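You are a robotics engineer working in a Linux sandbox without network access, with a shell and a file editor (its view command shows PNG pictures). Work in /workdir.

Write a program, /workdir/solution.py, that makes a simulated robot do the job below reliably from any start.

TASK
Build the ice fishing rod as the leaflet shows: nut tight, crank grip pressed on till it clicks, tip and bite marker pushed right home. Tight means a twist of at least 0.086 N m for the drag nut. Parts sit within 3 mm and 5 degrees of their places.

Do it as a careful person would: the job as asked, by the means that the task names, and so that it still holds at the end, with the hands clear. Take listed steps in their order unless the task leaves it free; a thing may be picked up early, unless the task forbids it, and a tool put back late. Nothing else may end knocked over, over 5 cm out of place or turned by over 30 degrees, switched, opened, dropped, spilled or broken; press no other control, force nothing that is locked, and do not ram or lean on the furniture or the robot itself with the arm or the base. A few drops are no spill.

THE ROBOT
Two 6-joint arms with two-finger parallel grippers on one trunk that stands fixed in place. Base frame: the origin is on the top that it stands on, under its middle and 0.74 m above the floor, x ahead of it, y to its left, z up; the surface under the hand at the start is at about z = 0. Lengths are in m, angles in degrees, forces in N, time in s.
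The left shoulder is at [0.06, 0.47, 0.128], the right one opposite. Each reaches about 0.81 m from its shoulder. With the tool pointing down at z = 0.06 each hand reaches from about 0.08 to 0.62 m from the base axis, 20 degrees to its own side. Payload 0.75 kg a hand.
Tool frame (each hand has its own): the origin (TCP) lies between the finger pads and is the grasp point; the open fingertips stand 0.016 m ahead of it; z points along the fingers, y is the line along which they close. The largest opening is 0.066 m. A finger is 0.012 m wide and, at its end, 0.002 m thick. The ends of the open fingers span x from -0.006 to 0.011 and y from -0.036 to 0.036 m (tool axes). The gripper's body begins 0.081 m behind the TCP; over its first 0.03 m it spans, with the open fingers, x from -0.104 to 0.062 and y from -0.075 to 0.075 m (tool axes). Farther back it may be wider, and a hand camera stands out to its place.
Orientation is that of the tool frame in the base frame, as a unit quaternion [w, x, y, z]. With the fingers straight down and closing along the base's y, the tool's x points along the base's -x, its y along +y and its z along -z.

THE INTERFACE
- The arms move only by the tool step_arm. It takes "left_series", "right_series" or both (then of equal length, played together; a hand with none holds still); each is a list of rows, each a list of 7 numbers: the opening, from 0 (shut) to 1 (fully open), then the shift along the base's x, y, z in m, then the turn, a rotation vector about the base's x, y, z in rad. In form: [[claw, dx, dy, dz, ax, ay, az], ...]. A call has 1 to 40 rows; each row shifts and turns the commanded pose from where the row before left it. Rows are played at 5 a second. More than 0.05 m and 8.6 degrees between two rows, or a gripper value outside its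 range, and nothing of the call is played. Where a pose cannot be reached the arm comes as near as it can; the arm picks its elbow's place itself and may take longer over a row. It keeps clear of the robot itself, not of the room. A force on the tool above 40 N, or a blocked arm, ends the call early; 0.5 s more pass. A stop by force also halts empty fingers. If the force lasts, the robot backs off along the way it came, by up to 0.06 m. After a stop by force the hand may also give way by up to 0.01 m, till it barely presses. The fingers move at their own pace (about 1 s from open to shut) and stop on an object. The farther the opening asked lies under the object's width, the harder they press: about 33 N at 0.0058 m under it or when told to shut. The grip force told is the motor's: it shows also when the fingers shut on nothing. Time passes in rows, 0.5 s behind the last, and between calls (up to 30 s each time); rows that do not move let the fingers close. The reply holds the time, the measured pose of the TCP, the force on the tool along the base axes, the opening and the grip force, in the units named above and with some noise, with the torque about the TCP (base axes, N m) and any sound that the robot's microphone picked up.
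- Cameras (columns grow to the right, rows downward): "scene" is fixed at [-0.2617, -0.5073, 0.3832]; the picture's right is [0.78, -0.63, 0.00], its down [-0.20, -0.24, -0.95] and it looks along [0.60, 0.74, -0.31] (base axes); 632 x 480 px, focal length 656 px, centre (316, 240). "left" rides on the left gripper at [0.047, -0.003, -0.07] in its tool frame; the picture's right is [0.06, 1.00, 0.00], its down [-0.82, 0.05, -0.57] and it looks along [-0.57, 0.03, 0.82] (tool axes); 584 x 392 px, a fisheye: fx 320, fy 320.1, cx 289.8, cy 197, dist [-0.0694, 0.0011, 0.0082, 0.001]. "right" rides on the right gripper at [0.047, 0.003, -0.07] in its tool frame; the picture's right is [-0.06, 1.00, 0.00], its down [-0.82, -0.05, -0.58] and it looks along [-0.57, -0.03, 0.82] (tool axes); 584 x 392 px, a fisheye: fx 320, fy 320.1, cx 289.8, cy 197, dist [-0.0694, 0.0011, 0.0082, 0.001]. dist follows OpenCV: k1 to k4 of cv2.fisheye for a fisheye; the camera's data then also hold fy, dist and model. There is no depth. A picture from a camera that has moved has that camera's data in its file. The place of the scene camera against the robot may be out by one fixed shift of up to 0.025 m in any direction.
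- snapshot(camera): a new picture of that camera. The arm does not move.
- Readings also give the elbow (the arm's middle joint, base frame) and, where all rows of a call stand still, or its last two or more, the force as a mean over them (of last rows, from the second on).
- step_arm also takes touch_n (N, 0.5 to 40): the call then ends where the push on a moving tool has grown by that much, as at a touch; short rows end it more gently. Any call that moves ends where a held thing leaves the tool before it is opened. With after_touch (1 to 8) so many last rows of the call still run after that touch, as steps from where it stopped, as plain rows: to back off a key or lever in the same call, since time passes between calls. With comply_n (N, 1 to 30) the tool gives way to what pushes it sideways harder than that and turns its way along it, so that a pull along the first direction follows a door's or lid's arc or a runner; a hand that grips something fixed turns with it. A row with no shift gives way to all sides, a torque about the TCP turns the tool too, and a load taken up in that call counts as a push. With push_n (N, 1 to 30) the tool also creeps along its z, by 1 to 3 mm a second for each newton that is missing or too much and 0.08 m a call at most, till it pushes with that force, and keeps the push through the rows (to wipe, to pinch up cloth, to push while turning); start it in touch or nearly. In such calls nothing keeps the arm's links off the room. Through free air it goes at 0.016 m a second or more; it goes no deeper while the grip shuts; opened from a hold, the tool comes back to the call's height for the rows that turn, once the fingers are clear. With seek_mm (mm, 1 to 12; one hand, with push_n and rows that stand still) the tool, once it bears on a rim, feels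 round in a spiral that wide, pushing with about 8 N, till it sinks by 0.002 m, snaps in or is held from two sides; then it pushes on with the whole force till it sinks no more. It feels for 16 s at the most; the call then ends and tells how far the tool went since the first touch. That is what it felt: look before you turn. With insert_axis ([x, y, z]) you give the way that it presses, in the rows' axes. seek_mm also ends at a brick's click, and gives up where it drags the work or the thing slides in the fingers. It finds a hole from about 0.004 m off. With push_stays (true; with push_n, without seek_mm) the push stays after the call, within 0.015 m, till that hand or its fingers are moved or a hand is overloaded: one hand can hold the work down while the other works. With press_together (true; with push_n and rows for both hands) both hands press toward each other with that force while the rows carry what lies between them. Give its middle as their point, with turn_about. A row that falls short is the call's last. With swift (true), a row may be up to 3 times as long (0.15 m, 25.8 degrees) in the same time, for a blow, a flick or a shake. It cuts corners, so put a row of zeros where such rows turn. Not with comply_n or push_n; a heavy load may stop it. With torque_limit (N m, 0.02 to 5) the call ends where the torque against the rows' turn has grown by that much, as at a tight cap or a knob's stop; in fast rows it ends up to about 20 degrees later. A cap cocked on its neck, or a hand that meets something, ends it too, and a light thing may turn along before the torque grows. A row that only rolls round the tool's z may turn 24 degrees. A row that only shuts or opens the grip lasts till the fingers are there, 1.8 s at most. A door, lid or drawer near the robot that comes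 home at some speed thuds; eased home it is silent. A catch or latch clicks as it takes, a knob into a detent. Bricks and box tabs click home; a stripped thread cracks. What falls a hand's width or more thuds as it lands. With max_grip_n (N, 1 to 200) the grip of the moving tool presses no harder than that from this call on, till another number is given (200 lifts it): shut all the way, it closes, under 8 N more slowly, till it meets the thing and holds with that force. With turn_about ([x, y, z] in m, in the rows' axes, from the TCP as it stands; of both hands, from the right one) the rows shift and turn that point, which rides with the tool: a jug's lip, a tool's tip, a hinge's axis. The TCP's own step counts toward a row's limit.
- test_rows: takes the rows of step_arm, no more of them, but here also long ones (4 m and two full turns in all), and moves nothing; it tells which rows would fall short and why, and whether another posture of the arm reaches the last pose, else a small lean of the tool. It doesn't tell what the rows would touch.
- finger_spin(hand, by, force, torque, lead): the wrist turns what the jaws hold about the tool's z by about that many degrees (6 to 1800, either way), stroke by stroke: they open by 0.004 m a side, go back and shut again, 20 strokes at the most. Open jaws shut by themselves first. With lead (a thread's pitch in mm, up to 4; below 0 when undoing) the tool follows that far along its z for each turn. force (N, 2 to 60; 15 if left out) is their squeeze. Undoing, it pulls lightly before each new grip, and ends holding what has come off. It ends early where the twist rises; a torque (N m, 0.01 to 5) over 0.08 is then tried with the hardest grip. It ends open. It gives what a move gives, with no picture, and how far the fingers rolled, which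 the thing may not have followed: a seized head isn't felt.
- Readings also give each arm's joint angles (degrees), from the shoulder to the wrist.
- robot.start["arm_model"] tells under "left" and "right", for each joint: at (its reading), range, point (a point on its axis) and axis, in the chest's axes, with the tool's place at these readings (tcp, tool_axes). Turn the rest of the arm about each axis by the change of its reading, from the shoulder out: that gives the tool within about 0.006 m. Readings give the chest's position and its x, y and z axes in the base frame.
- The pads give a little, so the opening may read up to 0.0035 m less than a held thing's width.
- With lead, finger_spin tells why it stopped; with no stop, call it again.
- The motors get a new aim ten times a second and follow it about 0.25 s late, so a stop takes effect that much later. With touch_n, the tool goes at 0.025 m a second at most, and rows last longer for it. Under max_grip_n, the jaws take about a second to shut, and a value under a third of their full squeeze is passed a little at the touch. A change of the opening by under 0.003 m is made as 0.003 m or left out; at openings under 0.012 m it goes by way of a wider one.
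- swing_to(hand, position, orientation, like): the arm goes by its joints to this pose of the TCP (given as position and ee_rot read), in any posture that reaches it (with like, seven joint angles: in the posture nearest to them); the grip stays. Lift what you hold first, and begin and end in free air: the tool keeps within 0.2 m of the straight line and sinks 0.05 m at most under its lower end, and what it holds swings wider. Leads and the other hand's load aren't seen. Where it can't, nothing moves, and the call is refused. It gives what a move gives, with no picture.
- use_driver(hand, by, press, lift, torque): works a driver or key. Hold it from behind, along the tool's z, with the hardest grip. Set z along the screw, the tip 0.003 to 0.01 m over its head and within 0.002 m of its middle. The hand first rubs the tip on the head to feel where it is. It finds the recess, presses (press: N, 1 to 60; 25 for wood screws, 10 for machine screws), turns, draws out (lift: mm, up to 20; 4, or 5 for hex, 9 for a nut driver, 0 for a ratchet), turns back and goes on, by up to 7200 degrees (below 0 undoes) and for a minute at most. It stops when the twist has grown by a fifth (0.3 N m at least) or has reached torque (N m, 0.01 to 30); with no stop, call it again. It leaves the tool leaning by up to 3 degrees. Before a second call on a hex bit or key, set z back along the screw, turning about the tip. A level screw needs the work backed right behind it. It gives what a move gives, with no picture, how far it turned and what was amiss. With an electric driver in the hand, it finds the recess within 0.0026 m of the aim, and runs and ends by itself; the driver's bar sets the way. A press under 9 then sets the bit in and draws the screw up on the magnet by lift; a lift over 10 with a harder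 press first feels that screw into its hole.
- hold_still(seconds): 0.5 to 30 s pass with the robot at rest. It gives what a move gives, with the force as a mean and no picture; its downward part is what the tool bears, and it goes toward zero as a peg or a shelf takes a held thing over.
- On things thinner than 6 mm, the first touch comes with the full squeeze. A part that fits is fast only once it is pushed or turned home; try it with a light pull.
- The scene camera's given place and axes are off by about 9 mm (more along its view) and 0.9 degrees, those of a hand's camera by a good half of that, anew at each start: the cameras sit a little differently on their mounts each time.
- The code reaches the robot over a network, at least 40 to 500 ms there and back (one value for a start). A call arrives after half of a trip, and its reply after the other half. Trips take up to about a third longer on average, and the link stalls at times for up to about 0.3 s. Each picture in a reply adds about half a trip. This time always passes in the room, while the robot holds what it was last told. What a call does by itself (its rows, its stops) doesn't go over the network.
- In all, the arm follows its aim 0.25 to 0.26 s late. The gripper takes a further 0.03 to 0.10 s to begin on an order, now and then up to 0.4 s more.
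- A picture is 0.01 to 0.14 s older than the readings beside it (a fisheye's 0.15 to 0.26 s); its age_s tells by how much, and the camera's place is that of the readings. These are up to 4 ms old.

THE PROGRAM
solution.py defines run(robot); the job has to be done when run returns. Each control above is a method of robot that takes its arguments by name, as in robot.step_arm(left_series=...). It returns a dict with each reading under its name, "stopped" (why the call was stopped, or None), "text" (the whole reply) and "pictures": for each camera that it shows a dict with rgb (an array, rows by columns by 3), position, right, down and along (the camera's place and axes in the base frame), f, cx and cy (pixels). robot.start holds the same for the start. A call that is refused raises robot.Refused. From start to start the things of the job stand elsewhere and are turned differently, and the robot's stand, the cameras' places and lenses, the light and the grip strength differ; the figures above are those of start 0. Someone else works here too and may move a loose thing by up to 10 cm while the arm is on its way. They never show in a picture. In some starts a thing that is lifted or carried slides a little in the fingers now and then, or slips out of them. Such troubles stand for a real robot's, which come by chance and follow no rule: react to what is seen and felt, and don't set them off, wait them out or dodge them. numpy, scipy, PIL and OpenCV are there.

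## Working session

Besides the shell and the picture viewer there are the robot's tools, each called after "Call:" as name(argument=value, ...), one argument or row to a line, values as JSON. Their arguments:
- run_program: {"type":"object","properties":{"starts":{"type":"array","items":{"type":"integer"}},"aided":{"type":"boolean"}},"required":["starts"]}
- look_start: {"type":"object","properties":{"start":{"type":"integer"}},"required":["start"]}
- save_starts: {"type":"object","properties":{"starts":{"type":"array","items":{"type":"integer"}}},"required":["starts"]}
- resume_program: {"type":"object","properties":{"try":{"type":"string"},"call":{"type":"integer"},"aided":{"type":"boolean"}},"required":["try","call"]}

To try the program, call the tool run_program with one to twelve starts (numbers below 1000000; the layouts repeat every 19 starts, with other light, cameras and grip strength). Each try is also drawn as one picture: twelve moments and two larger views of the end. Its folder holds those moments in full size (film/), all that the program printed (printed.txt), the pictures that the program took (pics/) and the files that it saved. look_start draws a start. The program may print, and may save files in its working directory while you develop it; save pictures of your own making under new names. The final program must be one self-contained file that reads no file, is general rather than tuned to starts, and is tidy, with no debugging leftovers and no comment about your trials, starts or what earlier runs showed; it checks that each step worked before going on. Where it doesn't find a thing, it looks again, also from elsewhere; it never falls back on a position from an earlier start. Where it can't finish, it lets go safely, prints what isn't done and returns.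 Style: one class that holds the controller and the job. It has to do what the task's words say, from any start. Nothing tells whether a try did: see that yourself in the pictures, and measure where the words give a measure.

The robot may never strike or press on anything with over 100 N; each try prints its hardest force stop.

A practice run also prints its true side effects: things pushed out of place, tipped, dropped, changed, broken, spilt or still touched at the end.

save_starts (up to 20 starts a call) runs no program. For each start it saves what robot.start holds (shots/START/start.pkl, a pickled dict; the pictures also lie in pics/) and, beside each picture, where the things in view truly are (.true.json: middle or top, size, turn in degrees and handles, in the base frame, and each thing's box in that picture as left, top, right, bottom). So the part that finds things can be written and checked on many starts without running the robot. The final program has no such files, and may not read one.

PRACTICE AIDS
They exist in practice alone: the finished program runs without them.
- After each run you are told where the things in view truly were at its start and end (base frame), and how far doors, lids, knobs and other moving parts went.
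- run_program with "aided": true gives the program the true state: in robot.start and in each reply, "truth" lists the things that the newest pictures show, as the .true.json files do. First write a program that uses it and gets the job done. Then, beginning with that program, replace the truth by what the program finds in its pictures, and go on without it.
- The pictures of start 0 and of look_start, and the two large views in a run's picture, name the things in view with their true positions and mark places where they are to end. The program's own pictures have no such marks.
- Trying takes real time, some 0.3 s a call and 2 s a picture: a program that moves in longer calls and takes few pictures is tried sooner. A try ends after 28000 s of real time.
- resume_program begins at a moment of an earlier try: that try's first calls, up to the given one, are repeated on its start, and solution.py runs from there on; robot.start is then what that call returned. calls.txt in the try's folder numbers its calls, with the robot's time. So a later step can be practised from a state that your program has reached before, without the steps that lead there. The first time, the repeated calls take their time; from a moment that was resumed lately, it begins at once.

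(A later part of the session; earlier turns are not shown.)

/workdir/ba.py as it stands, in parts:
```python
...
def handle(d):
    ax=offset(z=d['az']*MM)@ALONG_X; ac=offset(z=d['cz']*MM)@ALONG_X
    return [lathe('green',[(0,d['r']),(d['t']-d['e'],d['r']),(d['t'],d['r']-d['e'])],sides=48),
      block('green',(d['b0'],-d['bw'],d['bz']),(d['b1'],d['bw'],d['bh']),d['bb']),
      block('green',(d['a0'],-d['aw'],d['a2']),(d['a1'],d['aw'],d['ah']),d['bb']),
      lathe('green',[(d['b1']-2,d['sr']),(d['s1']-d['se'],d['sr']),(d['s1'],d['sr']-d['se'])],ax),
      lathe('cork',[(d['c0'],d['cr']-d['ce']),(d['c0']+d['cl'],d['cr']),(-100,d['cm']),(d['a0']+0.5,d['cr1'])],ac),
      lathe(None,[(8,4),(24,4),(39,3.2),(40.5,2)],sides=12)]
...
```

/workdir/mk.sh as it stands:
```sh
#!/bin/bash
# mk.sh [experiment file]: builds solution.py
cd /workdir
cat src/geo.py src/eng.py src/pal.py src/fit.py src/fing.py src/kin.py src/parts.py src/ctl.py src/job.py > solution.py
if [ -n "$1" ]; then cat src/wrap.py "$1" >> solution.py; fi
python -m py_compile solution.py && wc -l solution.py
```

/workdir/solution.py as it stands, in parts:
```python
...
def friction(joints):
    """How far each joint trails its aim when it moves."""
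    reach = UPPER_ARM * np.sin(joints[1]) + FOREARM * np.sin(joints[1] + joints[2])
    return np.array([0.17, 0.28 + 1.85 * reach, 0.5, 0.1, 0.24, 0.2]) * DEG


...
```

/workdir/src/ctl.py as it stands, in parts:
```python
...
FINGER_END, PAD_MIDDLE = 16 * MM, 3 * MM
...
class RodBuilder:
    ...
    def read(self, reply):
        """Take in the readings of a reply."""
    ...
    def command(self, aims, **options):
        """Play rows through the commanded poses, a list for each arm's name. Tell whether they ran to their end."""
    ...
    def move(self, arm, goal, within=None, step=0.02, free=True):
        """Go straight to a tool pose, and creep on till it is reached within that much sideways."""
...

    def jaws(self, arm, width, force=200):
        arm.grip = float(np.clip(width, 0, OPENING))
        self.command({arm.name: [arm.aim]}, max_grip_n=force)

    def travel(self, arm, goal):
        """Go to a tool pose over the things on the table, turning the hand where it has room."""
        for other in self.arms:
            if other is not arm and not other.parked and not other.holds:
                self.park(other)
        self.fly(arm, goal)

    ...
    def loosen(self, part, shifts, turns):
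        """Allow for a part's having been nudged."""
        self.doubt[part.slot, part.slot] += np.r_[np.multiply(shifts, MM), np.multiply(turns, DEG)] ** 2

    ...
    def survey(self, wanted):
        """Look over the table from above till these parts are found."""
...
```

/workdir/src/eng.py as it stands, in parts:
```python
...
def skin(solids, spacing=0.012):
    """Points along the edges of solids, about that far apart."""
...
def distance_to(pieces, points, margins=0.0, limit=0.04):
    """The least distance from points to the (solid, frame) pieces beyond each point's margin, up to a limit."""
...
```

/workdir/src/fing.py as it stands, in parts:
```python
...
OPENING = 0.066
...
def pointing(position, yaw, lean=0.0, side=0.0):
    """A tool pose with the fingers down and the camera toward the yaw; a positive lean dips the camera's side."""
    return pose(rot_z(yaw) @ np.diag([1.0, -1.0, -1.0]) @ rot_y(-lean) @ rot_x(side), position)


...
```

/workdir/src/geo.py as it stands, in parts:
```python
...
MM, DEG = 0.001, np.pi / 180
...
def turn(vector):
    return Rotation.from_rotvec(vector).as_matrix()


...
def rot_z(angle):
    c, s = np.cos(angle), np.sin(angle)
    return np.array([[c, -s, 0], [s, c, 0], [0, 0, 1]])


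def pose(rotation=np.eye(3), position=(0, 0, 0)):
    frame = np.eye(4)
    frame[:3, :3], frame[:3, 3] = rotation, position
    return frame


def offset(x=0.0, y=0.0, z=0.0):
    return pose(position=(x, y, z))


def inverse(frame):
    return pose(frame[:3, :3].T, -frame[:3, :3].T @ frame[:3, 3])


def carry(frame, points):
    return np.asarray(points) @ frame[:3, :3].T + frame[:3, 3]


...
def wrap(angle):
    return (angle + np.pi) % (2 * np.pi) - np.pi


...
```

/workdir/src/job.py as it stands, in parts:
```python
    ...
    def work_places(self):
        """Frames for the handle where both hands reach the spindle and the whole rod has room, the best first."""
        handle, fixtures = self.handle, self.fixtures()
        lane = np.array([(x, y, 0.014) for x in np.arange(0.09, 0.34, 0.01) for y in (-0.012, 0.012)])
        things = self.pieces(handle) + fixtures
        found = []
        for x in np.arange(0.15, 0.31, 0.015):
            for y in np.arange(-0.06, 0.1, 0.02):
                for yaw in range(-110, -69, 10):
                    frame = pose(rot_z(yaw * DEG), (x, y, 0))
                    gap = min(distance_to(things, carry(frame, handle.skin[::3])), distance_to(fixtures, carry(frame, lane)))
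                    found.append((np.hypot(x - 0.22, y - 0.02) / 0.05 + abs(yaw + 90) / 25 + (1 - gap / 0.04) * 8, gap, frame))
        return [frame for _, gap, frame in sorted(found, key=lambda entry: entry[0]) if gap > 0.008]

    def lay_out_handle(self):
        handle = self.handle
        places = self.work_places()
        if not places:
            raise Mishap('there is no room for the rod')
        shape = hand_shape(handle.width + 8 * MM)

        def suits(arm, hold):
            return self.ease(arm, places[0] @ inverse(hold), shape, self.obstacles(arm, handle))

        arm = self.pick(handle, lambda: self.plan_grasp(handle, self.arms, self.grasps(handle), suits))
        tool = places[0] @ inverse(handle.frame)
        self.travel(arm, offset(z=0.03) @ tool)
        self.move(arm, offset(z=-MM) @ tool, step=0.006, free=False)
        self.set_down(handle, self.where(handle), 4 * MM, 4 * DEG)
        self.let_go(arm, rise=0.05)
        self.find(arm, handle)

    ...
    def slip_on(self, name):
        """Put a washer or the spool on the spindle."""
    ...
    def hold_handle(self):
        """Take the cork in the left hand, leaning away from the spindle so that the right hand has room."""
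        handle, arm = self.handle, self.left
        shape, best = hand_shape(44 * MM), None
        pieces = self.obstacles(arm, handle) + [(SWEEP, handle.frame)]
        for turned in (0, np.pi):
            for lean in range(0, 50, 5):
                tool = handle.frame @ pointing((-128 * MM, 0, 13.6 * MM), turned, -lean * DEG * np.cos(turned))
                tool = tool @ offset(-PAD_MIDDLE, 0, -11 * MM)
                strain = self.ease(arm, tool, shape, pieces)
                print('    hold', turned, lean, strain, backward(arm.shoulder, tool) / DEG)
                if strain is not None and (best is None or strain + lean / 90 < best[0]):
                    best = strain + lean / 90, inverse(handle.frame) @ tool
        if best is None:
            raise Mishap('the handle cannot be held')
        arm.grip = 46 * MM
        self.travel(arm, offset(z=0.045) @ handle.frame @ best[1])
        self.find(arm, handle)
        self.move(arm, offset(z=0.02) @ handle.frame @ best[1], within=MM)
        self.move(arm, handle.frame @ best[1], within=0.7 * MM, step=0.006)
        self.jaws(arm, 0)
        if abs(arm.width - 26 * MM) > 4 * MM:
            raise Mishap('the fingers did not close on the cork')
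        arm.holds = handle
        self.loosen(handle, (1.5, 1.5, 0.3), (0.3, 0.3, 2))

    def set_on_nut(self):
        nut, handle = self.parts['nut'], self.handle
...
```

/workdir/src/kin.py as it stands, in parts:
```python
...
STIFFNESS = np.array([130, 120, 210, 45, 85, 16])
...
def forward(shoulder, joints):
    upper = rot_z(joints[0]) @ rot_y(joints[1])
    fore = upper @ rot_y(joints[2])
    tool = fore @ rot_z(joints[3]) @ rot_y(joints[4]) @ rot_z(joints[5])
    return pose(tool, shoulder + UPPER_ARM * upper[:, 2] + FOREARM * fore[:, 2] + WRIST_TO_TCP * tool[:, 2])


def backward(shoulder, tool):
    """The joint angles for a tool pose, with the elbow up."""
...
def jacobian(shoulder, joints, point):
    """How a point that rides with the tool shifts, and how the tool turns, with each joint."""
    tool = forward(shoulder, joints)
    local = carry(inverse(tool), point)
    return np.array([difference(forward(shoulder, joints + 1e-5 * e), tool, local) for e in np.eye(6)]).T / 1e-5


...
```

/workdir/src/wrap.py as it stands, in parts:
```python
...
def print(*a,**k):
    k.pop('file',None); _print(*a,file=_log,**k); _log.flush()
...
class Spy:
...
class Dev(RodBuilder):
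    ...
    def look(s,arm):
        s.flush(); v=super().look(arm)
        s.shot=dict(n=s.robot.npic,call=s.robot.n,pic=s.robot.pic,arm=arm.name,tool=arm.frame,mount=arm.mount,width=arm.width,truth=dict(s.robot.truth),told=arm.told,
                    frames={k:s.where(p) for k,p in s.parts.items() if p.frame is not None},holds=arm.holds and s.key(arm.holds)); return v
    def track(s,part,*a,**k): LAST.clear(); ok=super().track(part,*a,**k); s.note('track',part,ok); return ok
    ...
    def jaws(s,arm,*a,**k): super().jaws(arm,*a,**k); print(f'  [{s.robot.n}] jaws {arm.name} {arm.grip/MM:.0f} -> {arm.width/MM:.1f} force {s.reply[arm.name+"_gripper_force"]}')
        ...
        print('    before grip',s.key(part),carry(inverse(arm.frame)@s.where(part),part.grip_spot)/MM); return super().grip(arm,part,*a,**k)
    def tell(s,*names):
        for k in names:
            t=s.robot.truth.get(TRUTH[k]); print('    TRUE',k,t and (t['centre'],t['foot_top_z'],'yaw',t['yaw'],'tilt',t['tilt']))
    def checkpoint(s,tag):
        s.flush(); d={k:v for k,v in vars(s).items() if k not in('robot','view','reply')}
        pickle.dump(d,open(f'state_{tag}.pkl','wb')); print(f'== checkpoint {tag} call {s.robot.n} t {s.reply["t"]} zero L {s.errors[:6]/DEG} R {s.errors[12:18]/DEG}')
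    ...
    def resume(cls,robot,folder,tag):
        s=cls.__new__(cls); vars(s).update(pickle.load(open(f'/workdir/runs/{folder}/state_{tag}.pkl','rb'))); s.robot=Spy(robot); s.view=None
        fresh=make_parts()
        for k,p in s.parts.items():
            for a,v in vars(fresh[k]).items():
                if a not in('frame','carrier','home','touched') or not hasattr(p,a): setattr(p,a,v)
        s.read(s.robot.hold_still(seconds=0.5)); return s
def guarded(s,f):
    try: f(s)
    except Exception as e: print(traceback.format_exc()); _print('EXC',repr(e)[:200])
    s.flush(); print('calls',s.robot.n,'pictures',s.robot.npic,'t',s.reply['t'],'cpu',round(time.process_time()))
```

```bash
cd /workdir; sed -n '253,259p' runs/013_start5/calls.txt
python - <<'E'
import re
s=open('src/wrap.py').read()
s=s.replace("    def tell(s,*names):","""    def command(s,aims,**o):
        before={a.name:a.told for a in s.arms}; r=super().command(aims,**o)
        for a in s.arms:
            if a.name in aims:
                with open('moves.pkl','ab') as f: pickle.dump(dict(n=s.robot.n,arm=a.name,before=before[a.name],told=a.told,lead=a.lead,play=a.play.copy(),ok=r,rows=len(aims[a.name]),grip=a.grip,w=np.r_[s.reply[a.name+'_force'],s.reply[a.name+'_torque']],holds=a.holds is not None),f)
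        return r
    def tell(s,*names):""")
open('src/wrap.py','w').write(s)
s=open('src/job.py').read()
s=s.replace("                print('    hold', turned, lean, strain, backward(arm.shoulder, tool) / DEG)\n","")
open('src/job.py','w').write(s)
E
cat > exp/e4.py <<'E'
def job(s):
    nut=s.parts['nut']; h=s.handle
    a=s.right; a.grip=40*MM
    def at(roll,z):
        p=carry(h.frame,(0,0,z)); t=pointing(p,0)@offset(z=-FINGER_END); q=backward(a.shoulder,t); q[5]=roll; return forward(a.shoulder,q)
    def load(a):
        t=forward(a.shoulder,a.told); return -jacobian(a.shoulder,a.told,t[:3,3]).T@np.r_[s.reply[a.name+'_force'],s.reply[a.name+'_torque']]
    def relax(a):
        s.read(s.robot.hold_still(seconds=1))
        q=backward(a.shoulder,a.aim)-load(a)/STIFFNESS
        s.command({a.name:[forward(a.shoulder,q)]})
    def roll(to,step,**o):
        q=backward(a.shoulder,a.aim); n=int(abs(to-a.told[5])/step)+1
        return s.command({a.name:[a.aim@pose(rot_z((to-q[5])*(i+1)/n)) for i in range(n)]},**o)
    def show(t): print('  ',t,'J6 %.1f'%(a.told[5]/DEG),'load',load(a)*100,'f',s.reply['right_force'],'pos',carry(inverse(h.frame)@a.frame,(0,0,FINGER_END))/MM,'w %.1f'%(a.width/MM),'L tq',np.array(s.reply['left_torque'])*100)
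    s.travel(a,offset(z=0.05)@at(-155*DEG,35*MM)); s.look(a); s.track(h); s.track(nut)
    s.move(a,offset(z=0.016)@at(-155*DEG,35*MM),within=MM); s.look(a); s.track(h); s.track(nut)
    s.move(a,at(-155*DEG,35*MM),within=0.5*MM,step=0.006); show('down'); relax(a); show('relaxed')
    for k in range(11):
        s.jaws(a,0,12); show('shut')
        ok=roll(155*DEG,8.3*DEG,torque_limit=0.1); show('rolled %s'%ok)
        s.jaws(a,31*MM); show('open')
        roll(-155*DEG,8.3*DEG); relax(a); show('back')
        s.loosen(h,(1,1,0.3),(0.3,0.3,1)); s.loosen(nut,(0,0,1),(0,0,0))
        s.look(a); s.track(h); s.track(nut); s.tell('nut','handle','spool','brass')
        s.checkpoint('stroke%d'%k)
        if not ok: break
def run(robot): guarded(Dev.resume(robot,'013_start5','held'),job)
E
./mk.sh exp/e4.py
```

```text
253 264.7 s step_arm
254 265.6 s step_arm
255 266.4 s step_arm
256 267.7 s step_arm
257 276.3 s step_arm
258 277.5 s hold_still
259 277.6 s snapshot
1287 solution.py
```

Call:
resume_program(
  try="013_start5",
  call=256,
  aided=true,
)

```text
start 5: the program ran to its end; ended at 382 s after 51 calls; force stops 1, the hardest at 40 N; side effects: jig handle is still touched; picture: runs/014_start5/film.png
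truly, at the start (base frame, m): rod handle middle [0.173, 0.19, 0.02], turned -79.0 degrees; cork washer middle [0.356, 0.292, 0.02], turned -96.0 degrees; red line spool middle [0.184, -0.053, 0.012], turned 90.0 degrees; brass washer middle [0.35, 0.238, 0.019], turned -96.0 degrees; yellow rod tip middle [0.368, -0.066, 0.02], turned -100.0 degrees; bite marker middle [0.327, -0.047, 0.02], turned -100.0 degrees; drag nut middle [0.36, 0.337, 0.015], turned -96.0 degrees; crank grip middle [0.511, 0.334, 0.006], turned -168.0 degrees; woolly hat middle [0.57, 0.548, 0.093], turned -75.0 degrees; ice fishing lure middle [0.58, -0.5, 0.006], turned -88.0 degrees; parts board middle [0.357, 0.307, 0.012], turned -96.0 degrees; ice fishing lure middle [0.62, -0.42, 0.006], turned -101.0 degrees; cloudberry jar middle [0.63, -0.82, 0.053], turned -127.0 degrees
truly, at the end (base frame, m): rod handle middle [0.219, 0.11, 0.021], turned -90.0 degrees; red line spool middle [0.218, 0.077, 0.024], turned 164.0 degrees; brass washer middle [0.218, 0.078, 0.027], turned -53.0 degrees; yellow rod tip middle [0.368, -0.066, 0.02], turned -100.0 degrees; bite marker middle [0.327, -0.047, 0.02], turned -100.0 degrees; drag nut middle [0.219, 0.077, 0.039], turned 34.0 degrees; crank grip middle [0.511, 0.334, 0.006], turned -168.0 degrees; parts board middle [0.357, 0.307, 0.012], turned -96.0 degrees; tip rest middle [0.349, -0.047, 0.011], turned -100.0 degrees; leaflet middle [0.542, 0.049, 0.133], turned -83.0 degrees
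```

```bash
cd /workdir; cut -c1-250 runs/014_start5/log.txt | head -70
```

```text
  [5] p1 track handle ok 0.70/0.45 s1 err [-5.6 -2.4  0. ] yaw -0.9
  [5] p1 track nut ok 0.76/1.00 s4 err [-5.  -3.1 -0.1] on handle [ 0.   0.2 32.9] axis [ 0.1 -0.7 57.3] TRUE z [0.033, 0.047] tilt 0
  [8] p2 track handle ok 0.81/0.52 s1 err [-4.6 -2.2  0. ] yaw -0.6
  [8] p2 track nut ok 0.68/1.00 s0 err [-4.  -2.5 -0.2] on handle [ 0.   0.2 32.8] axis [-0.1 -0.8 57.3] TRUE z [0.033, 0.047] tilt 0
   down J6 -155.4 load [ 20.9 332.  344.8  -6.1 192.2   2.2] f [3.7, 10.3, 4.7] pos [ 1.4 -0.6 32.6] w 39.9 L tq [-7.  3. -7.]
   relaxed J6 -155.6 load [ -72.9 -392.3 -342.5   -7.7 -175.8   -4. ] f [-3.5, -6.7, -5.3] pos [-3.   0.8 32.4] w 39.9 L tq [-2.  8. -5.]
  [20] jaws right 0 -> 23.1 force 9.6
   shut J6 -155.7 load [21.  46.7 87.7 -1.4 82.  -3.5] f [1.3, 3.1, 0.1] pos [-4.4  3.3 34.6] w 23.1 L tq [-6.  5. -8.]
   rolled True J6 154.6 load [ -71.7 -519.8 -608.2   -6.9 -387.7    8.4] f [-7.3, -19.5, -7.0] pos [-7.9  1.4 42.7] w 23.1 L tq [ 14. -18.  11.]
  [22] jaws right 31 -> 31.1 force 0.0
   open J6 155.2 load [ -35.8 -366.  -418.9  -17.8 -259.2   -5.2] f [-5.0, -13.5, -5.1] pos [-7.3  1.1 42.7] w 31.1 L tq [16. -5.  9.]
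   back J6 -154.6 load [ -11.8  -78.  -236.4    7.5 -221.3    8.1] f [-3.9, -11.8, -0.3] pos [-2.7  4.4 41.9] w 31.1 L tq [13. -6. 14.]
  [27] p3 track handle ok 0.81/0.55 s2 err [-5.8 -3.5  0. ] yaw -1.1
  [27] p3 track nut ok 0.54/1.00 s0 err [-5.2 -2.2 -1. ] on handle [-0.1  0.2 32.1] axis [-0.2 -0.8 57.3] TRUE z [0.033, 0.048] tilt 1
    TRUE nut ([0.235, 0.085, 0.04], [0.033, 0.048], 'yaw', 148.0, 'tilt', 1)
    TRUE handle ([0.232, 0.118, 0.021], [-0.001, 0.043], 'yaw', -86.0, 'tilt', 1)
    TRUE spool ([0.234, 0.084, 0.024], [0.011, 0.037], 'yaw', 166.0, 'tilt', 1)
    TRUE brass ([0.234, 0.085, 0.027], [0.026, 0.028], 'yaw', -52.0, 'tilt', 1)
== checkpoint stroke0 call 27 t 321.3 zero L [ 0.9  0.1 -0.4 -1.9  1.9  1.4] R [ 1.7 -0.1  0.2 -2.9 -0.8  0.3]
  [28] jaws right 0 -> 23.8 force 9.8
   shut J6 -154.7 load [-17.6 739.3 697.9 -24.8 355.4  -5.6] f [5.7, 18.9, 11.1] pos [-0.6  1.  40.4] w 23.8 L tq [-15.  -1.  17.]
   rolled True J6 154.7 load [-19.1 329.4 389.  -12.6 247.1   4.2] f [3.9, 12.9, 4.4] pos [-0.9  1.8 38.9] w 23.8 L tq [-5. -1. 17.]
  [30] jaws right 31 -> 30.8 force 0.1
   open J6 155.0 load [-49.6 240.7 409.6 -31.4 317.9   3.9] f [4.6, 16.8, 2.4] pos [-0.5  1.7 35.9] w 30.8 L tq [  1. -11.  19.]
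   back J6 -154.8 load [-88.8 107.1 -25.4 -41.  -82.3   4.2] f [-3.2, -5.0, 2.0] pos [ 3.5  1.9 41. ] w 31.1 L tq [ 17. -19.  17.]
  [35] p4 track handle ok 0.80/0.54 s1 err [-3.8 -1.5  0. ] yaw 0.2
  [35] p4 track nut ok 0.51/0.88 s2 err [-3.4 -1.7 -0.5] on handle [-0.2  0.1 31.5] axis [-0.1 -0.7 57.3] TRUE z [0.032, 0.047] tilt 2
    TRUE nut ([0.234, 0.085, 0.04], [0.032, 0.047], 'yaw', -147.0, 'tilt', 2)
    TRUE handle ([0.232, 0.117, 0.021], [-0.001, 0.043], 'yaw', -87.0, 'tilt', 2)
    TRUE spool ([0.234, 0.084, 0.024], [0.011, 0.037], 'yaw', 166.0, 'tilt', 2)
    TRUE brass ([0.234, 0.084, 0.027], [0.025, 0.028], 'yaw', -52.0, 'tilt', 2)
== checkpoint stroke1 call 35 t 345.1 zero L [ 0.9  0.1 -0.4 -1.9  1.9  1.4] R [ 1.7 -0.1  0.2 -3.1 -0.9  0.4]
  [36] jaws right 0 -> 24.1 force 9.7
   shut J6 -154.9 load [-156.4  586.4  538.6  -80.7  267.5    2.3] f [1.9, 14.8, 8.8] pos [ 3.3 -2.6 39.6] w 24.1 L tq [  1. -19.  20.]
   rolled True J6 155.2 load [-175.6  -98.6 -368.1  -44.3 -351.4    5.7] f [-8.9, -18.2, 0.1] pos [ 2.6 -3.2 34.7] w 23.8 L tq [ 15. -16.  13.]
  [38] jaws right 31 -> 30.8 force 0.1
   open J6 155.1 load [ -1.9 245.5 304.  -14.3 215.8   1.8] f [3.0, 9.3, 2.6] pos [ 5.8  0.2 34.5] w 30.8 L tq [-33.  15. -10.]
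  [39] step_arm !! stopped in row 17 (right hand): the force on the tool passed its limit at 40 N (the readings are from after the stop); the commanded pose is now the measured one ['stops so far: 1, the hardest at 40 N', 'stopped in row 17 (right ha
  [40] hold_still !! None ['stops so far: 1, the hardest at 40 N']
  [41] step_arm !! None ['stops so far: 1, the hardest at 40 N']
   back J6 31.1 load [ 85.8 828.6 977.    5.4 618.9  -8.7] f [10.5, 28.9, 9.8] pos [ 3.5 -4.5 26.1] w 31.5 L tq [  4. -20.  23.]
  [42] hold_still !! None ['stops so far: 1, the hardest at 40 N']
  [43] p5 track handle ok 0.74/0.51 s1 err [-2.9  0.1  0. ] yaw 0.2
  [43] p5 track nut ok 0.62/0.86 s2 err [-3.1 -1.3 -0.2] on handle [-0.1  0.1 30.8] axis [ 0.2 -0.6 57.3] TRUE z [0.031, 0.046] tilt 1
    TRUE nut ([0.22, 0.078, 0.039], [0.031, 0.046], 'yaw', -12.0, 'tilt', 1)
    TRUE handle ([0.22, 0.111, 0.021], [-0.001, 0.043], 'yaw', -90.0, 'tilt', 1)
    TRUE spool ([0.219, 0.078, 0.024], [0.011, 0.036], 'yaw', 163.0, 'tilt', 1)
    TRUE brass ([0.22, 0.078, 0.026], [0.025, 0.027], 'yaw', -55.0, 'tilt', 1)
== checkpoint stroke2 call 43 t 367.1 zero L [ 0.9  0.1 -0.4 -1.9  1.9  1.4] R [ 1.8 -0.1  0.2 -3.2 -0.9  0.5]
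  [44] step_arm !! None ['stops so far: 1, the hardest at 40 N']
  [44] jaws right 0 -> 22.0 force 9.8
   shut J6 31.2 load [-156.4   -5.2 -146.2  -46.  -138.3   -4.6] f [-5.5, -8.3, 0.4] pos [-2.6  2.6 26.4] w 22.0 L tq [ 27. -19.  33.]
  [45] step_arm !! stopped in row 3 (right hand): the torque grew by the amount asked; the commanded pose is now the measured one ['stops so far: 1, the hardest at 40 N', 'stopped in row 3 (right hand): the torque grew by the amount asked; the comman
   rolled False J6 46.8 load [ 43.2  21.5 -34.7   1.1 -49.6  -7.6] f [-0.2, -2.8, 0.7] pos [-1.6  2.4 26.2] w 22.4 L tq [-11.  16. -23.]
  [46] step_arm !! None ['stops so far: 1, the hardest at 40 N']
  [46] jaws right 31 -> 31.1 force 0.4
   open J6 46.2 load [-11.6   5.9   0.5   4.8   4.8  -1.5] f [-0.4, -0.5, -0.1] pos [-2.4  2.2 26.2] w 31.1 L tq [-15.  14. -18.]
  [47] step_arm !! None ['stops so far: 1, the hardest at 40 N']
  [48] hold_still !! None ['stops so far: 1, the hardest at 40 N']
  [49] step_arm !! None ['stops so far: 1, the hardest at 40 N']
   back J6 -154.9 load [ -11.2 -402.  -326.9   -0.9 -166.8   -1.4] f [-2.9, -8.8, -6.3] pos [-25.1   9.4  54.7] w 31.1 L tq [-14.  15.   1.]
  [50] hold_still !! None ['stops so far: 1, the hardest at 40 N']
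  [51] p6 track handle ok 0.81/0.62 s1 err [-2.6 -1.   0. ] yaw 0.3
  [51] p6 track nut ok 0.82/0.88 s0 err [-2.7 -0.9 -0.8] on handle [-0.1  0.  31.1] axis [ 0.1 -0.6 57.3] TRUE z [0.032, 0.046] tilt 1
    TRUE nut ([0.219, 0.077, 0.039], [0.032, 0.046], 'yaw', 34.0, 'tilt', 1)
    TRUE handle ([0.219, 0.11, 0.021], [0.0, 0.042], 'yaw', -90.0, 'tilt', 1)
    TRUE spool ([0.218, 0.077, 0.024], [0.011, 0.036], 'yaw', 164.0, 'tilt', 1)
    TRUE brass ([0.218, 0.078, 0.027], [0.026, 0.028], 'yaw', -53.0, 'tilt', 2)
== checkpoint stroke3 call 51 t 381.4 zero L [ 0.9  0.1 -0.4 -1.9  1.9  1.4] R [ 1.8 -0.1  0.3 -3.3 -0.9  0.3]
calls 51 pictures 6 t 381.4 cpu 2
```

```bash
cd /workdir; ls exp; cat > exp/e5.py <<'E'
def job(s):
    a=s.right
    def at(roll,z):
        t=pointing((0.23,-0.1,z),0); q=backward(a.shoulder,t); q[5]=roll; return forward(a.shoulder,q)
    def show(t):
        s.read(s.robot.hold_still(seconds=1)); T=forward(a.shoulder,a.told); w=np.r_[s.reply['right_force'],s.reply['right_torque']]
        J=jacobian(a.shoulder,a.told,T[:3,3])
        print('%-8s'%t,'q',np.round(a.told/DEG,2).tolist(),'lead',np.round((backward(a.shoulder,a.aim)-a.told)/DEG,2).tolist(),'f',w[:3],'tq',w[3:]*100,'JtF',np.round(-J[:3].T@w[:3]/STIFFNESS/DEG,2).tolist(),'pos',T[:3,3]/MM)
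    def roll(to,step,**o):
        q=backward(a.shoulder,a.aim); n=int(abs(to-a.told[5])/step)+1
        return s.command({a.name:[a.aim@pose(rot_z((to-q[5])*(i+1)/n)) for i in range(n)]},**o)
    def raw(by,n):
        z=forward(a.shoulder,a.told)[:3,2]; s.read(s.robot.step_arm(right_series=[[a.grip/OPENING,0,0,0,*(z*by/n)]]*n)); a.aim=pose(turn(z*by)@a.aim[:3,:3],a.aim[:3,3])
    s.travel(a,at(-155*DEG,0.14)); s.move(a,at(-155*DEG,0.1)); show('down')
    s.command({a.name:[forward(a.shoulder,a.told+a.play[:,0])]}); show('centred'); print(a.play.T/DEG)
    for k in range(3):
        roll(155*DEG,8.3*DEG); show('fwd'); roll(-155*DEG,8.3*DEG); show('back')
    for k in range(3):
        s.jaws(a,0.03); show('jaws'); s.jaws(a,0.04,12); show('jaws')
    for k in range(3):
        raw(310*DEG,13); show('rawfwd'); raw(-310*DEG,13); show('rawback')
    for k in range(2):
        for j in range(4): roll((-155+77.5*(j+1))*DEG,8.3*DEG); show('part')
        roll(-155*DEG,8.3*DEG); show('back')
def run(robot): guarded(Dev(Spy(robot)),job)
E
./mk.sh exp/e5.py
```

```text
e1.py
e2.py
e3.py
e4.py
1284 solution.py
```

Call:
run_program(
  starts=[5],
)

```text
start 5: the program ran to its end; ended at 177 s after 63 calls; force stops 0; side effects: none; picture: runs/015_start5/film.png
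truly, at the start (base frame, m): rod handle middle [0.173, 0.19, 0.02], turned -79.0 degrees; cork washer middle [0.356, 0.292, 0.02], turned -96.0 degrees; red line spool middle [0.184, -0.053, 0.012], turned 90.0 degrees; brass washer middle [0.35, 0.238, 0.019], turned -96.0 degrees; yellow rod tip middle [0.368, -0.066, 0.02], turned -100.0 degrees; bite marker middle [0.327, -0.047, 0.02], turned -100.0 degrees; drag nut middle [0.36, 0.337, 0.015], turned -96.0 degrees; crank grip middle [0.511, 0.334, 0.006], turned -168.0 degrees; woolly hat middle [0.57, 0.548, 0.093], turned -75.0 degrees; ice fishing lure middle [0.58, -0.5, 0.006], turned -88.0 degrees; parts board middle [0.357, 0.307, 0.012], turned -96.0 degrees; ice fishing lure middle [0.62, -0.42, 0.006], turned -101.0 degrees; cloudberry jar middle [0.63, -0.82, 0.053], turned -127.0 degrees
truly, at the end (base frame, m): rod handle middle [0.173, 0.19, 0.02], turned -79.0 degrees; cork washer middle [0.356, 0.292, 0.02], turned -96.0 degrees; red line spool middle [0.184, -0.053, 0.012], turned 90.0 degrees; brass washer middle [0.35, 0.238, 0.019], turned -96.0 degrees; yellow rod tip middle [0.368, -0.066, 0.02], turned -100.0 degrees; bite marker middle [0.327, -0.047, 0.02], turned -100.0 degrees; drag nut middle [0.36, 0.337, 0.015], turned -96.0 degrees; crank grip middle [0.511, 0.334, 0.006], turned -168.0 degrees; tip rest middle [0.349, -0.047, 0.011], turned -100.0 degrees; parts board middle [0.357, 0.307, 0.012], turned -96.0 degrees; leaflet middle [0.542, 0.049, 0.133], turned -83.0 degrees; woolly hat middle [0.57, 0.548, 0.093], turned -75.0 degrees
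```

```bash
cd /workdir; cut -c1-250 runs/015_start5/log.txt | grep -v "jaws right"
```

```text
down     q [65.4, 24.51, 86.13, 0.43, 69.44, -154.99] lead [0.22, -0.19, 1.48, -0.14, -2.0, -0.23] f [0.5 1.7 5.7] tq [-31.   3.   4.] JtF [-0.04, 1.13, 0.58, -0.07, 0.23, 0.0] pos [228.3 -99.  100.9]
centred  q [65.37, 24.52, 86.13, 0.52, 69.35, -155.06] lead [0.1, -1.16, 0.88, -0.11, -1.59, 0.04] f [ 1.2  3.  -0.9] tq [-4.  3. -1.] JtF [-0.03, -0.13, 0.2, -0.04, 0.43, 0.0] pos [228.4 -98.7 100.8]
[[ 0.1 -1.2  0.9 -0.  -1.7 -0. ]
 [-0.  -0.   0.1 -0.2  0.1 -0. ]]
fwd      q [65.39, 24.55, 86.36, 0.27, 69.12, 154.8] lead [0.08, -1.19, 0.65, 0.13, -1.37, 0.2] f [-0.6 -1.5 -2.7] tq [10.  3.  0.] JtF [0.01, -0.55, -0.34, 0.02, -0.22, 0.0] pos [228.8 -99.4  99.5]
back     q [65.27, 24.5, 86.36, 0.43, 69.05, -155.02] lead [0.2, -1.14, 0.65, -0.03, -1.3, 0.02] f [-0.6 -1.2 -2.3] tq [-2. -8.  1.] JtF [-0.01, -0.47, -0.29, -0.01, -0.18, 0.0] pos [229.2 -99.3  99.8]
fwd      q [65.52, 24.56, 86.44, 0.12, 68.96, 155.15] lead [-0.05, -1.2, 0.57, 0.29, -1.2, -0.15] f [-0.8 -2.9 -3.9] tq [12. -4.  3.] JtF [0.08, -0.8, -0.55, 0.11, -0.4, 0.0] pos [228.5 -99.1  99. ]
back     q [65.27, 24.52, 86.32, 0.52, 69.32, -154.79] lead [0.19, -1.16, 0.69, -0.11, -1.57, -0.21] f [-4.1 -6.7 -3.4] tq [ 4.  1. -2.] JtF [-0.17, -0.77, -0.91, -0.21, -1.05, 0.0] pos [228.6 -99.8  99.9]
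fwd      q [65.49, 24.45, 86.48, 0.19, 68.88, 155.26] lead [-0.02, -1.09, 0.53, 0.22, -1.13, -0.26] f [ 0.2  0.  -0.7] tq [-14.  15.  -1.] JtF [0.03, -0.14, -0.05, 0.04, 0.01, 0.0] pos [228.5 -99.   99.6]
back     q [65.36, 24.48, 86.36, 0.43, 69.24, -154.56] lead [0.1, -1.11, 0.65, -0.03, -1.48, -0.44] f [-1.2 -3.2 -3.2] tq [ 2. -5. -1.] JtF [0.04, -0.67, -0.53, 0.07, -0.46, 0.0] pos [228.3 -99.6 100. ]
jaws     q [65.37, 24.48, 86.36, 0.43, 69.24, -154.77] lead [0.1, -1.11, 0.65, -0.03, -1.49, -0.23] f [-1.3 -1.4 -1.9] tq [-9.  3. -5.] JtF [-0.11, -0.39, -0.3, -0.14, -0.24, 0.0] pos [228.3 -99.6 100. ]
jaws     q [65.37, 24.48, 86.36, 0.43, 69.24, -154.77] lead [0.1, -1.11, 0.65, -0.03, -1.49, -0.23] f [ 0.1 -1.9 -1. ] tq [-9.  1.  6.] JtF [0.16, -0.22, -0.22, 0.21, -0.23, 0.0] pos [228.3 -99.6 100. ]
jaws     q [65.37, 24.48, 86.36, 0.43, 69.24, -154.77] lead [0.1, -1.11, 0.65, -0.03, -1.49, -0.23] f [-0.7 -1.7 -1.8] tq [-15.   0.   5.] JtF [0.01, -0.37, -0.29, 0.02, -0.25, 0.0] pos [228.3 -99.6 100. ]
jaws     q [65.37, 24.48, 86.36, 0.43, 69.24, -154.77] lead [0.1, -1.11, 0.65, -0.03, -1.49, -0.23] f [ 1.1 -0.8 -1.5] tq [-6.  7.  2.] JtF [0.24, -0.29, -0.14, 0.32, -0.04, 0.0] pos [228.3 -99.6 100. ]
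jaws     q [65.37, 24.48, 86.36, 0.43, 69.24, -154.77] lead [0.1, -1.11, 0.65, -0.03, -1.49, -0.23] f [ 0.3 -1.7 -2. ] tq [-13.   2.   6.] JtF [0.18, -0.41, -0.27, 0.24, -0.19, 0.0] pos [228.3 -99.6 100. ]
jaws     q [65.37, 24.48, 86.36, 0.43, 69.24, -154.77] lead [0.1, -1.11, 0.65, -0.03, -1.49, -0.23] f [ 0.5 -1.9 -1.4] tq [-12.   2.   4.] JtF [0.22, -0.29, -0.23, 0.3, -0.2, 0.0] pos [228.3 -99.6 100. ]
rawfwd   q [64.76, 25.72, 85.51, 1.92, 70.08, 153.77] lead [-0.04, -1.94, 0.9, 0.12, -1.44, -0.09] f [ 5.4 13.   0. ] tq [-23.  12.   5.] JtF [-0.08, 0.22, 1.18, -0.2, 1.89, 0.0] pos [228.2 -98.4  95.4]
rawback  q [65.52, 26.49, 84.32, -0.14, 71.47, -154.06] lead [0.15, -2.2, 1.34, 0.1, -1.77, -0.61] f [ 6.9 13.9  0. ] tq [-28.  20.  -7.] JtF [0.09, 0.24, 1.3, 0.13, 2.09, 0.0] pos [229.9 -98.   95.7]
rawfwd   q [64.6, 27.04, 83.62, 2.0, 72.32, 153.86] lead [0.1, -2.12, 1.14, 0.04, -1.32, -0.15] f [ 5.7 11.2 -0.6] tq [8. 0. 4.] JtF [0.1, 0.08, 1.0, 0.05, 1.69, 0.0] pos [229.6 -97.3  95.3]
rawback  q [65.45, 27.75, 82.66, 0.27, 73.72, -155.02] lead [0.11, -2.33, 1.36, -0.07, -1.68, 0.14] f [ 6.  14.9  0.7] tq [-27.   3.  -1.] JtF [-0.13, 0.39, 1.38, -0.19, 2.15, 0.0] pos [229.2 -97.4  94.9]
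rawfwd   q [64.44, 28.12, 82.11, 2.04, 74.68, 153.74] lead [0.13, -2.12, 1.11, 0.27, -1.48, -0.18] f [ 8.  15.1  1.2] tq [-20.  23.   1.] JtF [0.18, 0.5, 1.5, 0.11, 2.28, 0.0] pos [230.1 -98.4  95.2]
rawback  q [65.31, 28.75, 81.28, 0.28, 75.56, -154.8] lead [0.2, -2.3, 1.27, 0.0, -1.45, -0.17] f [ 6.9 14.   0.6] tq [-30.  -1.   2.] JtF [0.08, 0.37, 1.33, 0.1, 2.08, 0.0] pos [230.2 -97.5  94.7]
part     q [65.33, 28.43, 81.66, 0.61, 75.16, -77.84] lead [0.19, -1.98, 0.89, -0.32, -1.05, 0.34] f [ 2.3  5.8 -3.3] tq [ 24. -15.   4.] JtF [-0.05, -0.55, 0.28, -0.08, 0.88, 0.0] pos [228.9 -97.4  95.1]
part     q [65.32, 28.16, 82.12, 0.39, 74.78, -0.36] lead [0.19, -1.71, 0.43, -0.11, -0.67, 0.36] f [ 3.9  7.5 -3.9] tq [ 24. -14.   5.] JtF [0.08, -0.63, 0.42, 0.1, 1.18, 0.0] pos [229.2 -98.6  94.8]
part     q [65.42, 28.06, 82.2, 0.17, 74.99, 77.31] lead [0.1, -1.61, 0.35, 0.11, -0.89, 0.19] f [ 2.9  4.5 -3. ] tq [ 4. -7.  2.] JtF [0.14, -0.5, 0.22, 0.19, 0.75, 0.0] pos [228.8 -99.6  95.2]
part     q [65.52, 28.1, 82.09, 0.16, 75.5, 155.07] lead [-0.01, -1.65, 0.47, 0.13, -1.39, -0.07] f [-1.1 -3.  -4.9] tq [ 10. -10.   3.] JtF [0.04, -1.0, -0.61, 0.06, -0.36, 0.0] pos [ 227.7 -100.4   95.6]
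back     q [65.48, 28.13, 81.82, 0.29, 75.8, -154.88] lead [0.03, -1.69, 0.74, -0.0, -1.69, -0.12] f [-3.1 -4.2 -6. ] tq [ 5.  1. -7.] JtF [-0.2, -1.24, -0.85, -0.26, -0.6, 0.0] pos [ 227.7 -100.    96.7]
part     q [65.37, 28.09, 81.83, 0.5, 75.21, -77.91] lead [0.14, -1.64, 0.72, -0.21, -1.1, 0.41] f [ 3.5  8.  -1.1] tq [10.  9. -2.] JtF [-0.02, -0.08, 0.64, -0.04, 1.18, 0.0] pos [228.6 -98.2  96.8]
part     q [65.36, 28.05, 81.93, 0.43, 74.92, -0.18] lead [0.16, -1.6, 0.62, -0.15, -0.81, 0.18] f [ 5.  10.6 -0.7] tq [-9.  9.  2.] JtF [0.03, 0.04, 0.91, 0.02, 1.58, 0.0] pos [229.1 -97.9  96.5]
part     q [65.45, 28.07, 81.93, 0.19, 74.9, 77.69] lead [0.07, -1.62, 0.63, 0.09, -0.8, -0.19] f [ 5.4 11.2  0.4] tq [-24.  18.   3.] JtF [0.05, 0.27, 1.05, 0.06, 1.66, 0.0] pos [229.3 -97.9  96.4]
part     q [65.62, 28.11, 81.79, 0.08, 75.57, 155.19] lead [-0.11, -1.66, 0.76, 0.2, -1.46, -0.19] f [ 0.1  1.1 -4.4] tq [0. 9. 5.] JtF [-0.06, -0.84, -0.23, -0.09, 0.2, 0.0] pos [227.8 -99.   96.9]
back     q [65.4, 28.06, 81.88, 0.35, 75.41, -155.24] lead [0.12, -1.61, 0.67, -0.06, -1.3, 0.24] f [ 1.   2.1 -3. ] tq [ 14. -17.   1.] JtF [0.01, -0.55, -0.02, 0.01, 0.35, 0.0] pos [228.5 -99.2  96.8]
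calls 63 pictures 0 t 176.8 cpu 1
```

```bash
cd /workdir; cat > mv.py <<'E'
import sys,pickle,numpy as np
from solution import *
import builtins; print=builtins.print
def load(run):
    out=[]
    with open(f'runs/{run}/moves.pkl','rb') as f:
        while True:
            try: out.append(pickle.load(f))
            except EOFError: return out
if __name__=='__main__':
    a,b=int(sys.argv[2]),int(sys.argv[3])
    fm=lambda v,p=2:' '.join(f'{x:5.{p}f}' for x in v)
    for m in load(sys.argv[1]):
        if a<=m['n']<=b:
            sh=np.array([0.06,0.47 if m['arm']=='left' else -0.47,0.128]); T=forward(sh,m['told']); J=jacobian(sh,m['told'],T[:3,3])
            print(m['n'],m['arm'][0],'r%2d'%m['rows'],'dq',fm((m['told']-m['before'])[:5]/DEG),'| lead',fm(m['lead'][:5]/DEG),'| play',fm(m['play'][:5,0]/DEG,1),'| fr',fm((friction(m['told'])+m['play'][:,1])[:5]/DEG,1),'| JtF',fm((-J[:3].T@m['w'][:3]/STIFFNESS/DEG)[:3]),'| p',fm(T[:3,3]/MM,1))
E
python mv.py 014_start5 0 19; python mv.py 015_start5 0 5; rm -f log.txt
```

```text
3 r r24 dq 59.94 87.66 -92.47 -0.39  6.61 | lead  0.15 -2.23  3.54 -0.07 -2.74 | play   0.7  -0.4   0.2  -0.2  -0.4 | fr   0.2   1.4   0.5   0.1   0.3 | JtF  0.32 -1.55 -1.40 | p 218.5  81.2  89.2
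6 r r 2 dq -2.09 -4.18 12.56  1.80 -10.11 | lead -0.26 -3.77  2.81  0.25 -2.38 | play   0.0  -3.0   3.2   0.0  -2.9 | fr   0.2   1.2   0.4   0.1   0.2 | JtF  0.12  1.18  1.80 | p 232.7  77.7  65.9
9 r r 3 dq -0.41  0.37  1.96  0.83 -2.06 | lead -0.23 -1.06  2.26  0.24 -2.13 | play  -0.0  -2.6   2.6   0.1  -2.5 | fr   0.2   1.1   0.2   0.2  -0.1 | JtF  0.29  1.47  0.77 | p 233.7  77.3  52.0
10 r r 1 dq -0.01  0.59 -0.19  0.03  0.09 | lead -0.20 -1.42  2.10  0.21 -2.22 | play  -0.0  -2.4   2.3   0.1  -2.4 | fr   0.2   1.3   0.1   0.1  -0.2 | JtF -0.33 -1.59 -1.65 | p 233.6  76.9  47.1
11 r r 1 dq -0.02 -0.49  0.20  0.28 -0.36 | lead  0.23 -3.49  1.53 -0.11 -1.97 | play  -0.0  -2.5   2.3   0.1  -2.4 | fr   0.2   1.3   0.1   0.1  -0.2 | JtF -0.13 -0.94  0.22 | p 233.2  78.3  51.0
12 r r 1 dq -0.14 -0.36  0.65 -0.08 -0.37 | lead -0.16 -3.14  1.76 -0.02 -1.60 | play  -0.0  -2.4   2.1   0.1  -2.1 | fr   0.2   1.2   0.3   0.1   0.1 | JtF -0.07  1.28  1.80 | p 234.6  77.2  51.2
13 r r 1 dq  0.11  0.04  0.88 -0.06 -0.52 | lead  0.24 -1.15  0.69  0.04 -1.08 | play   0.0  -2.4   1.8   0.1  -2.1 | fr   0.2   1.2   0.1   0.1   0.1 | JtF  0.23  0.61  0.42 | p 233.3  76.0  46.2
14 r r 1 dq  0.06 -0.29 -0.39 -0.00  0.67 | lead  0.20 -3.50  1.17  0.04 -1.75 | play   0.0  -2.4   1.5   0.1  -2.1 | fr   0.2   1.2   0.3   0.1   0.1 | JtF -0.01 -2.09 -0.71 | p 232.6  75.7  51.1
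15 r r 1 dq  0.00  0.46 -1.65 -0.03  0.55 | lead -0.23 -1.17  2.03  0.07 -2.30 | play   0.0  -2.3   1.5   0.1  -2.1 | fr   0.2   1.2   0.3   0.1   0.1 | JtF -0.09 -1.41 -1.55 | p 233.8  79.0  55.1
16 r r 1 dq -0.00  0.13  0.03 -0.08 -0.08 | lead  0.24 -0.83  1.46 -0.12 -1.73 | play  -0.0  -2.3   1.8   0.1  -2.1 | fr   0.2   1.2   0.2   0.1   0.1 | JtF  0.01 -1.19 -1.47 | p 234.1  78.9  53.6
17 r r 1 dq  0.09  0.29  0.45 -0.19  0.16 | lead  0.16 -1.16  1.82  0.07 -1.88 | play   0.0  -2.2   1.8   0.1  -1.9 | fr   0.2   1.2   0.2   0.2   0.1 | JtF  0.11  1.70  1.01 | p 233.1  76.5  48.3
19 r r 1 dq  0.01  0.05 -0.12  0.02 -1.14 | lead  0.03 -2.74  1.11  0.01 -2.12 | play   0.0  -2.3   1.7   0.1  -1.9 | fr   0.2   1.2   0.2   0.2   0.1 | JtF -0.33 -1.75 -0.86 | p 234.3  80.6  48.0
1 l r 6 dq -11.23 -25.70 22.63  0.09  2.30 | lead  0.22 -1.04  0.62 -0.25  0.13 | play   0.0  -0.4   0.4  -0.1  -0.6 | fr   0.2   0.6   0.5   0.1   0.2 | JtF -0.04 -0.03  0.85 | p 250.7 419.2 238.4
3 r r22 dq 65.22 15.71 -6.77 -0.45 -8.33 | lead  0.31 -0.18  0.28  0.11 -1.31 | play   0.1  -0.4   0.5  -0.1  -0.7 | fr   0.2   1.0   0.5   0.1   0.2 | JtF -0.21 -0.49 -1.25 | p 230.9 -101.9 136.0
4 r r 2 dq  0.13  1.44  4.88  0.76 -7.54 | lead  0.23 -0.13  1.48 -0.14 -2.06 | play   0.1  -1.2   0.8   0.2  -1.5 | fr   0.2   1.0   0.5   0.1   0.2 | JtF  0.01  1.21  0.60 | p 228.3 -99.2 101.3
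```

```bash
cd /workdir; python - <<'E'
s=open('src/job.py').read()
old=s[s.index("        found = []\n        for x in np.arange(0.15, 0.31"):s.index("    def lay_out_handle")]
new='''        found = []
        for x in np.arange(0.15, 0.31, 0.015):
            for y in np.arange(-0.06, 0.1, 0.015):
                reach = max(np.hypot(*((x, y) - arm.shoulder[:2])) for arm in self.arms)
                for yaw in range(-110, -69, 10):
                    frame = pose(rot_z(yaw * DEG), (x, y, 0))
                    gap = min(distance_to(things, carry(frame, handle.skin[::3]), limit=0.025),
                              distance_to(fixtures, carry(frame, lane)))
                    cost = np.hypot(x - 0.22, y) / 0.05 + max(reach - 0.53, 0) / 0.01 + abs(yaw + 90) / 25 - gap / 0.006
                    found.append((cost, gap, frame))
        return [frame for _, gap, frame in sorted(found, key=lambda entry: entry[0]) if gap > 0.008]

'''
s=s.replace(old,new)
s=s.replace("""        arm.holds = handle
        self.loosen(handle, (1.5, 1.5, 0.3), (0.3, 0.3, 2))
""","""        arm.holds = handle
        self.centre(arm)
        self.loosen(handle, (1.5, 1.5, 0.3), (0.3, 0.3, 2))
""")
open('src/job.py','w').write(s)
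s=open('src/ctl.py').read()
s=s.replace('''    def jaws(self, arm''','''    def centre(self, arm):
        """Aim each joint at the middle of its friction, so that the arm stays put."""
        self.command({arm.name: [forward(arm.shoulder, arm.told + arm.play[:, 0])]})

    def roll(self, arm, angle, step=8 * DEG, **options):
        """Turn the wrist alone to that angle. Tell whether it got there."""
        turns = np.linspace(0, angle - arm.joints[5], int(abs(angle - arm.joints[5]) / step) + 2)[1:]
        return self.command({arm.name: [arm.aim @ pose(rot_z(by)) for by in turns]}, **options)

    def jaws(self, arm''')
open('src/ctl.py','w').write(s)
E
cat > exp/e6.py <<'E'
def job(s):
    s.survey(list(s.parts.values())); s.checkpoint('survey')
    s.lay_out_handle(); s.checkpoint('handle')
    for n in ('cork','spool','brass'):
        s.slip_on(n); s.checkpoint(n)
    s.set_on_nut(); s.checkpoint('nuton'); s.hold_handle(); s.checkpoint('held')
    nut=s.parts['nut']; h=s.handle
    a=s.right; a.grip=40*MM
    def at(roll,z):
        p=carry(h.frame,(0,0,z)); t=pointing(p,0)@offset(z=-FINGER_END); q=backward(a.shoulder,t); q[5]=roll; return forward(a.shoulder,q)
    def show(t): print('  ',t,'J6 %.1f'%(a.told[5]/DEG),'tq',np.array(s.reply['right_torque'])*100,'f',s.reply['right_force'],'pos',carry(inverse(h.frame)@a.frame,(0,0,FINGER_END))/MM,'w %.1f'%(a.width/MM),'L tq',np.array(s.reply['left_torque'])*100)
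    s.travel(a,offset(z=0.05)@at(-155*DEG,35*MM)); s.look(a); s.track(h); s.track(nut)
    s.move(a,offset(z=0.016)@at(-155*DEG,35*MM),within=MM); s.look(a); s.track(h); s.track(nut)
    s.move(a,at(-155*DEG,35*MM),within=0.5*MM,step=0.006); show('down'); s.centre(a); show('centred')
    for k in range(12):
        s.jaws(a,0,12); show('shut')
        ok=s.roll(a,155*DEG,torque_limit=0.1); show('rolled %s'%ok)
        if not ok: s.checkpoint('stopped')
        s.jaws(a,31*MM); 
        s.roll(a,-155*DEG); show('back')
        s.loosen(h,(1,1,0.3),(0.3,0.3,1)); s.loosen(nut,(0,0,1),(0,0,0))
        s.look(a); s.track(h); s.track(nut); s.tell('nut','spool')
        if not ok: break
        miss=carry(inverse(h.frame)@a.frame,(0,0,FINGER_END))-(0,0,35*MM)
        if np.abs(miss).max()>1.5*MM: s.move(a,at(-155*DEG,35*MM),within=0.6*MM); s.centre(a); show('again')
    s.checkpoint('spun')
def run(robot): guarded(Dev(Spy(robot)),job)
E
./mk.sh exp/e6.py
```

```text
1299 solution.py
```

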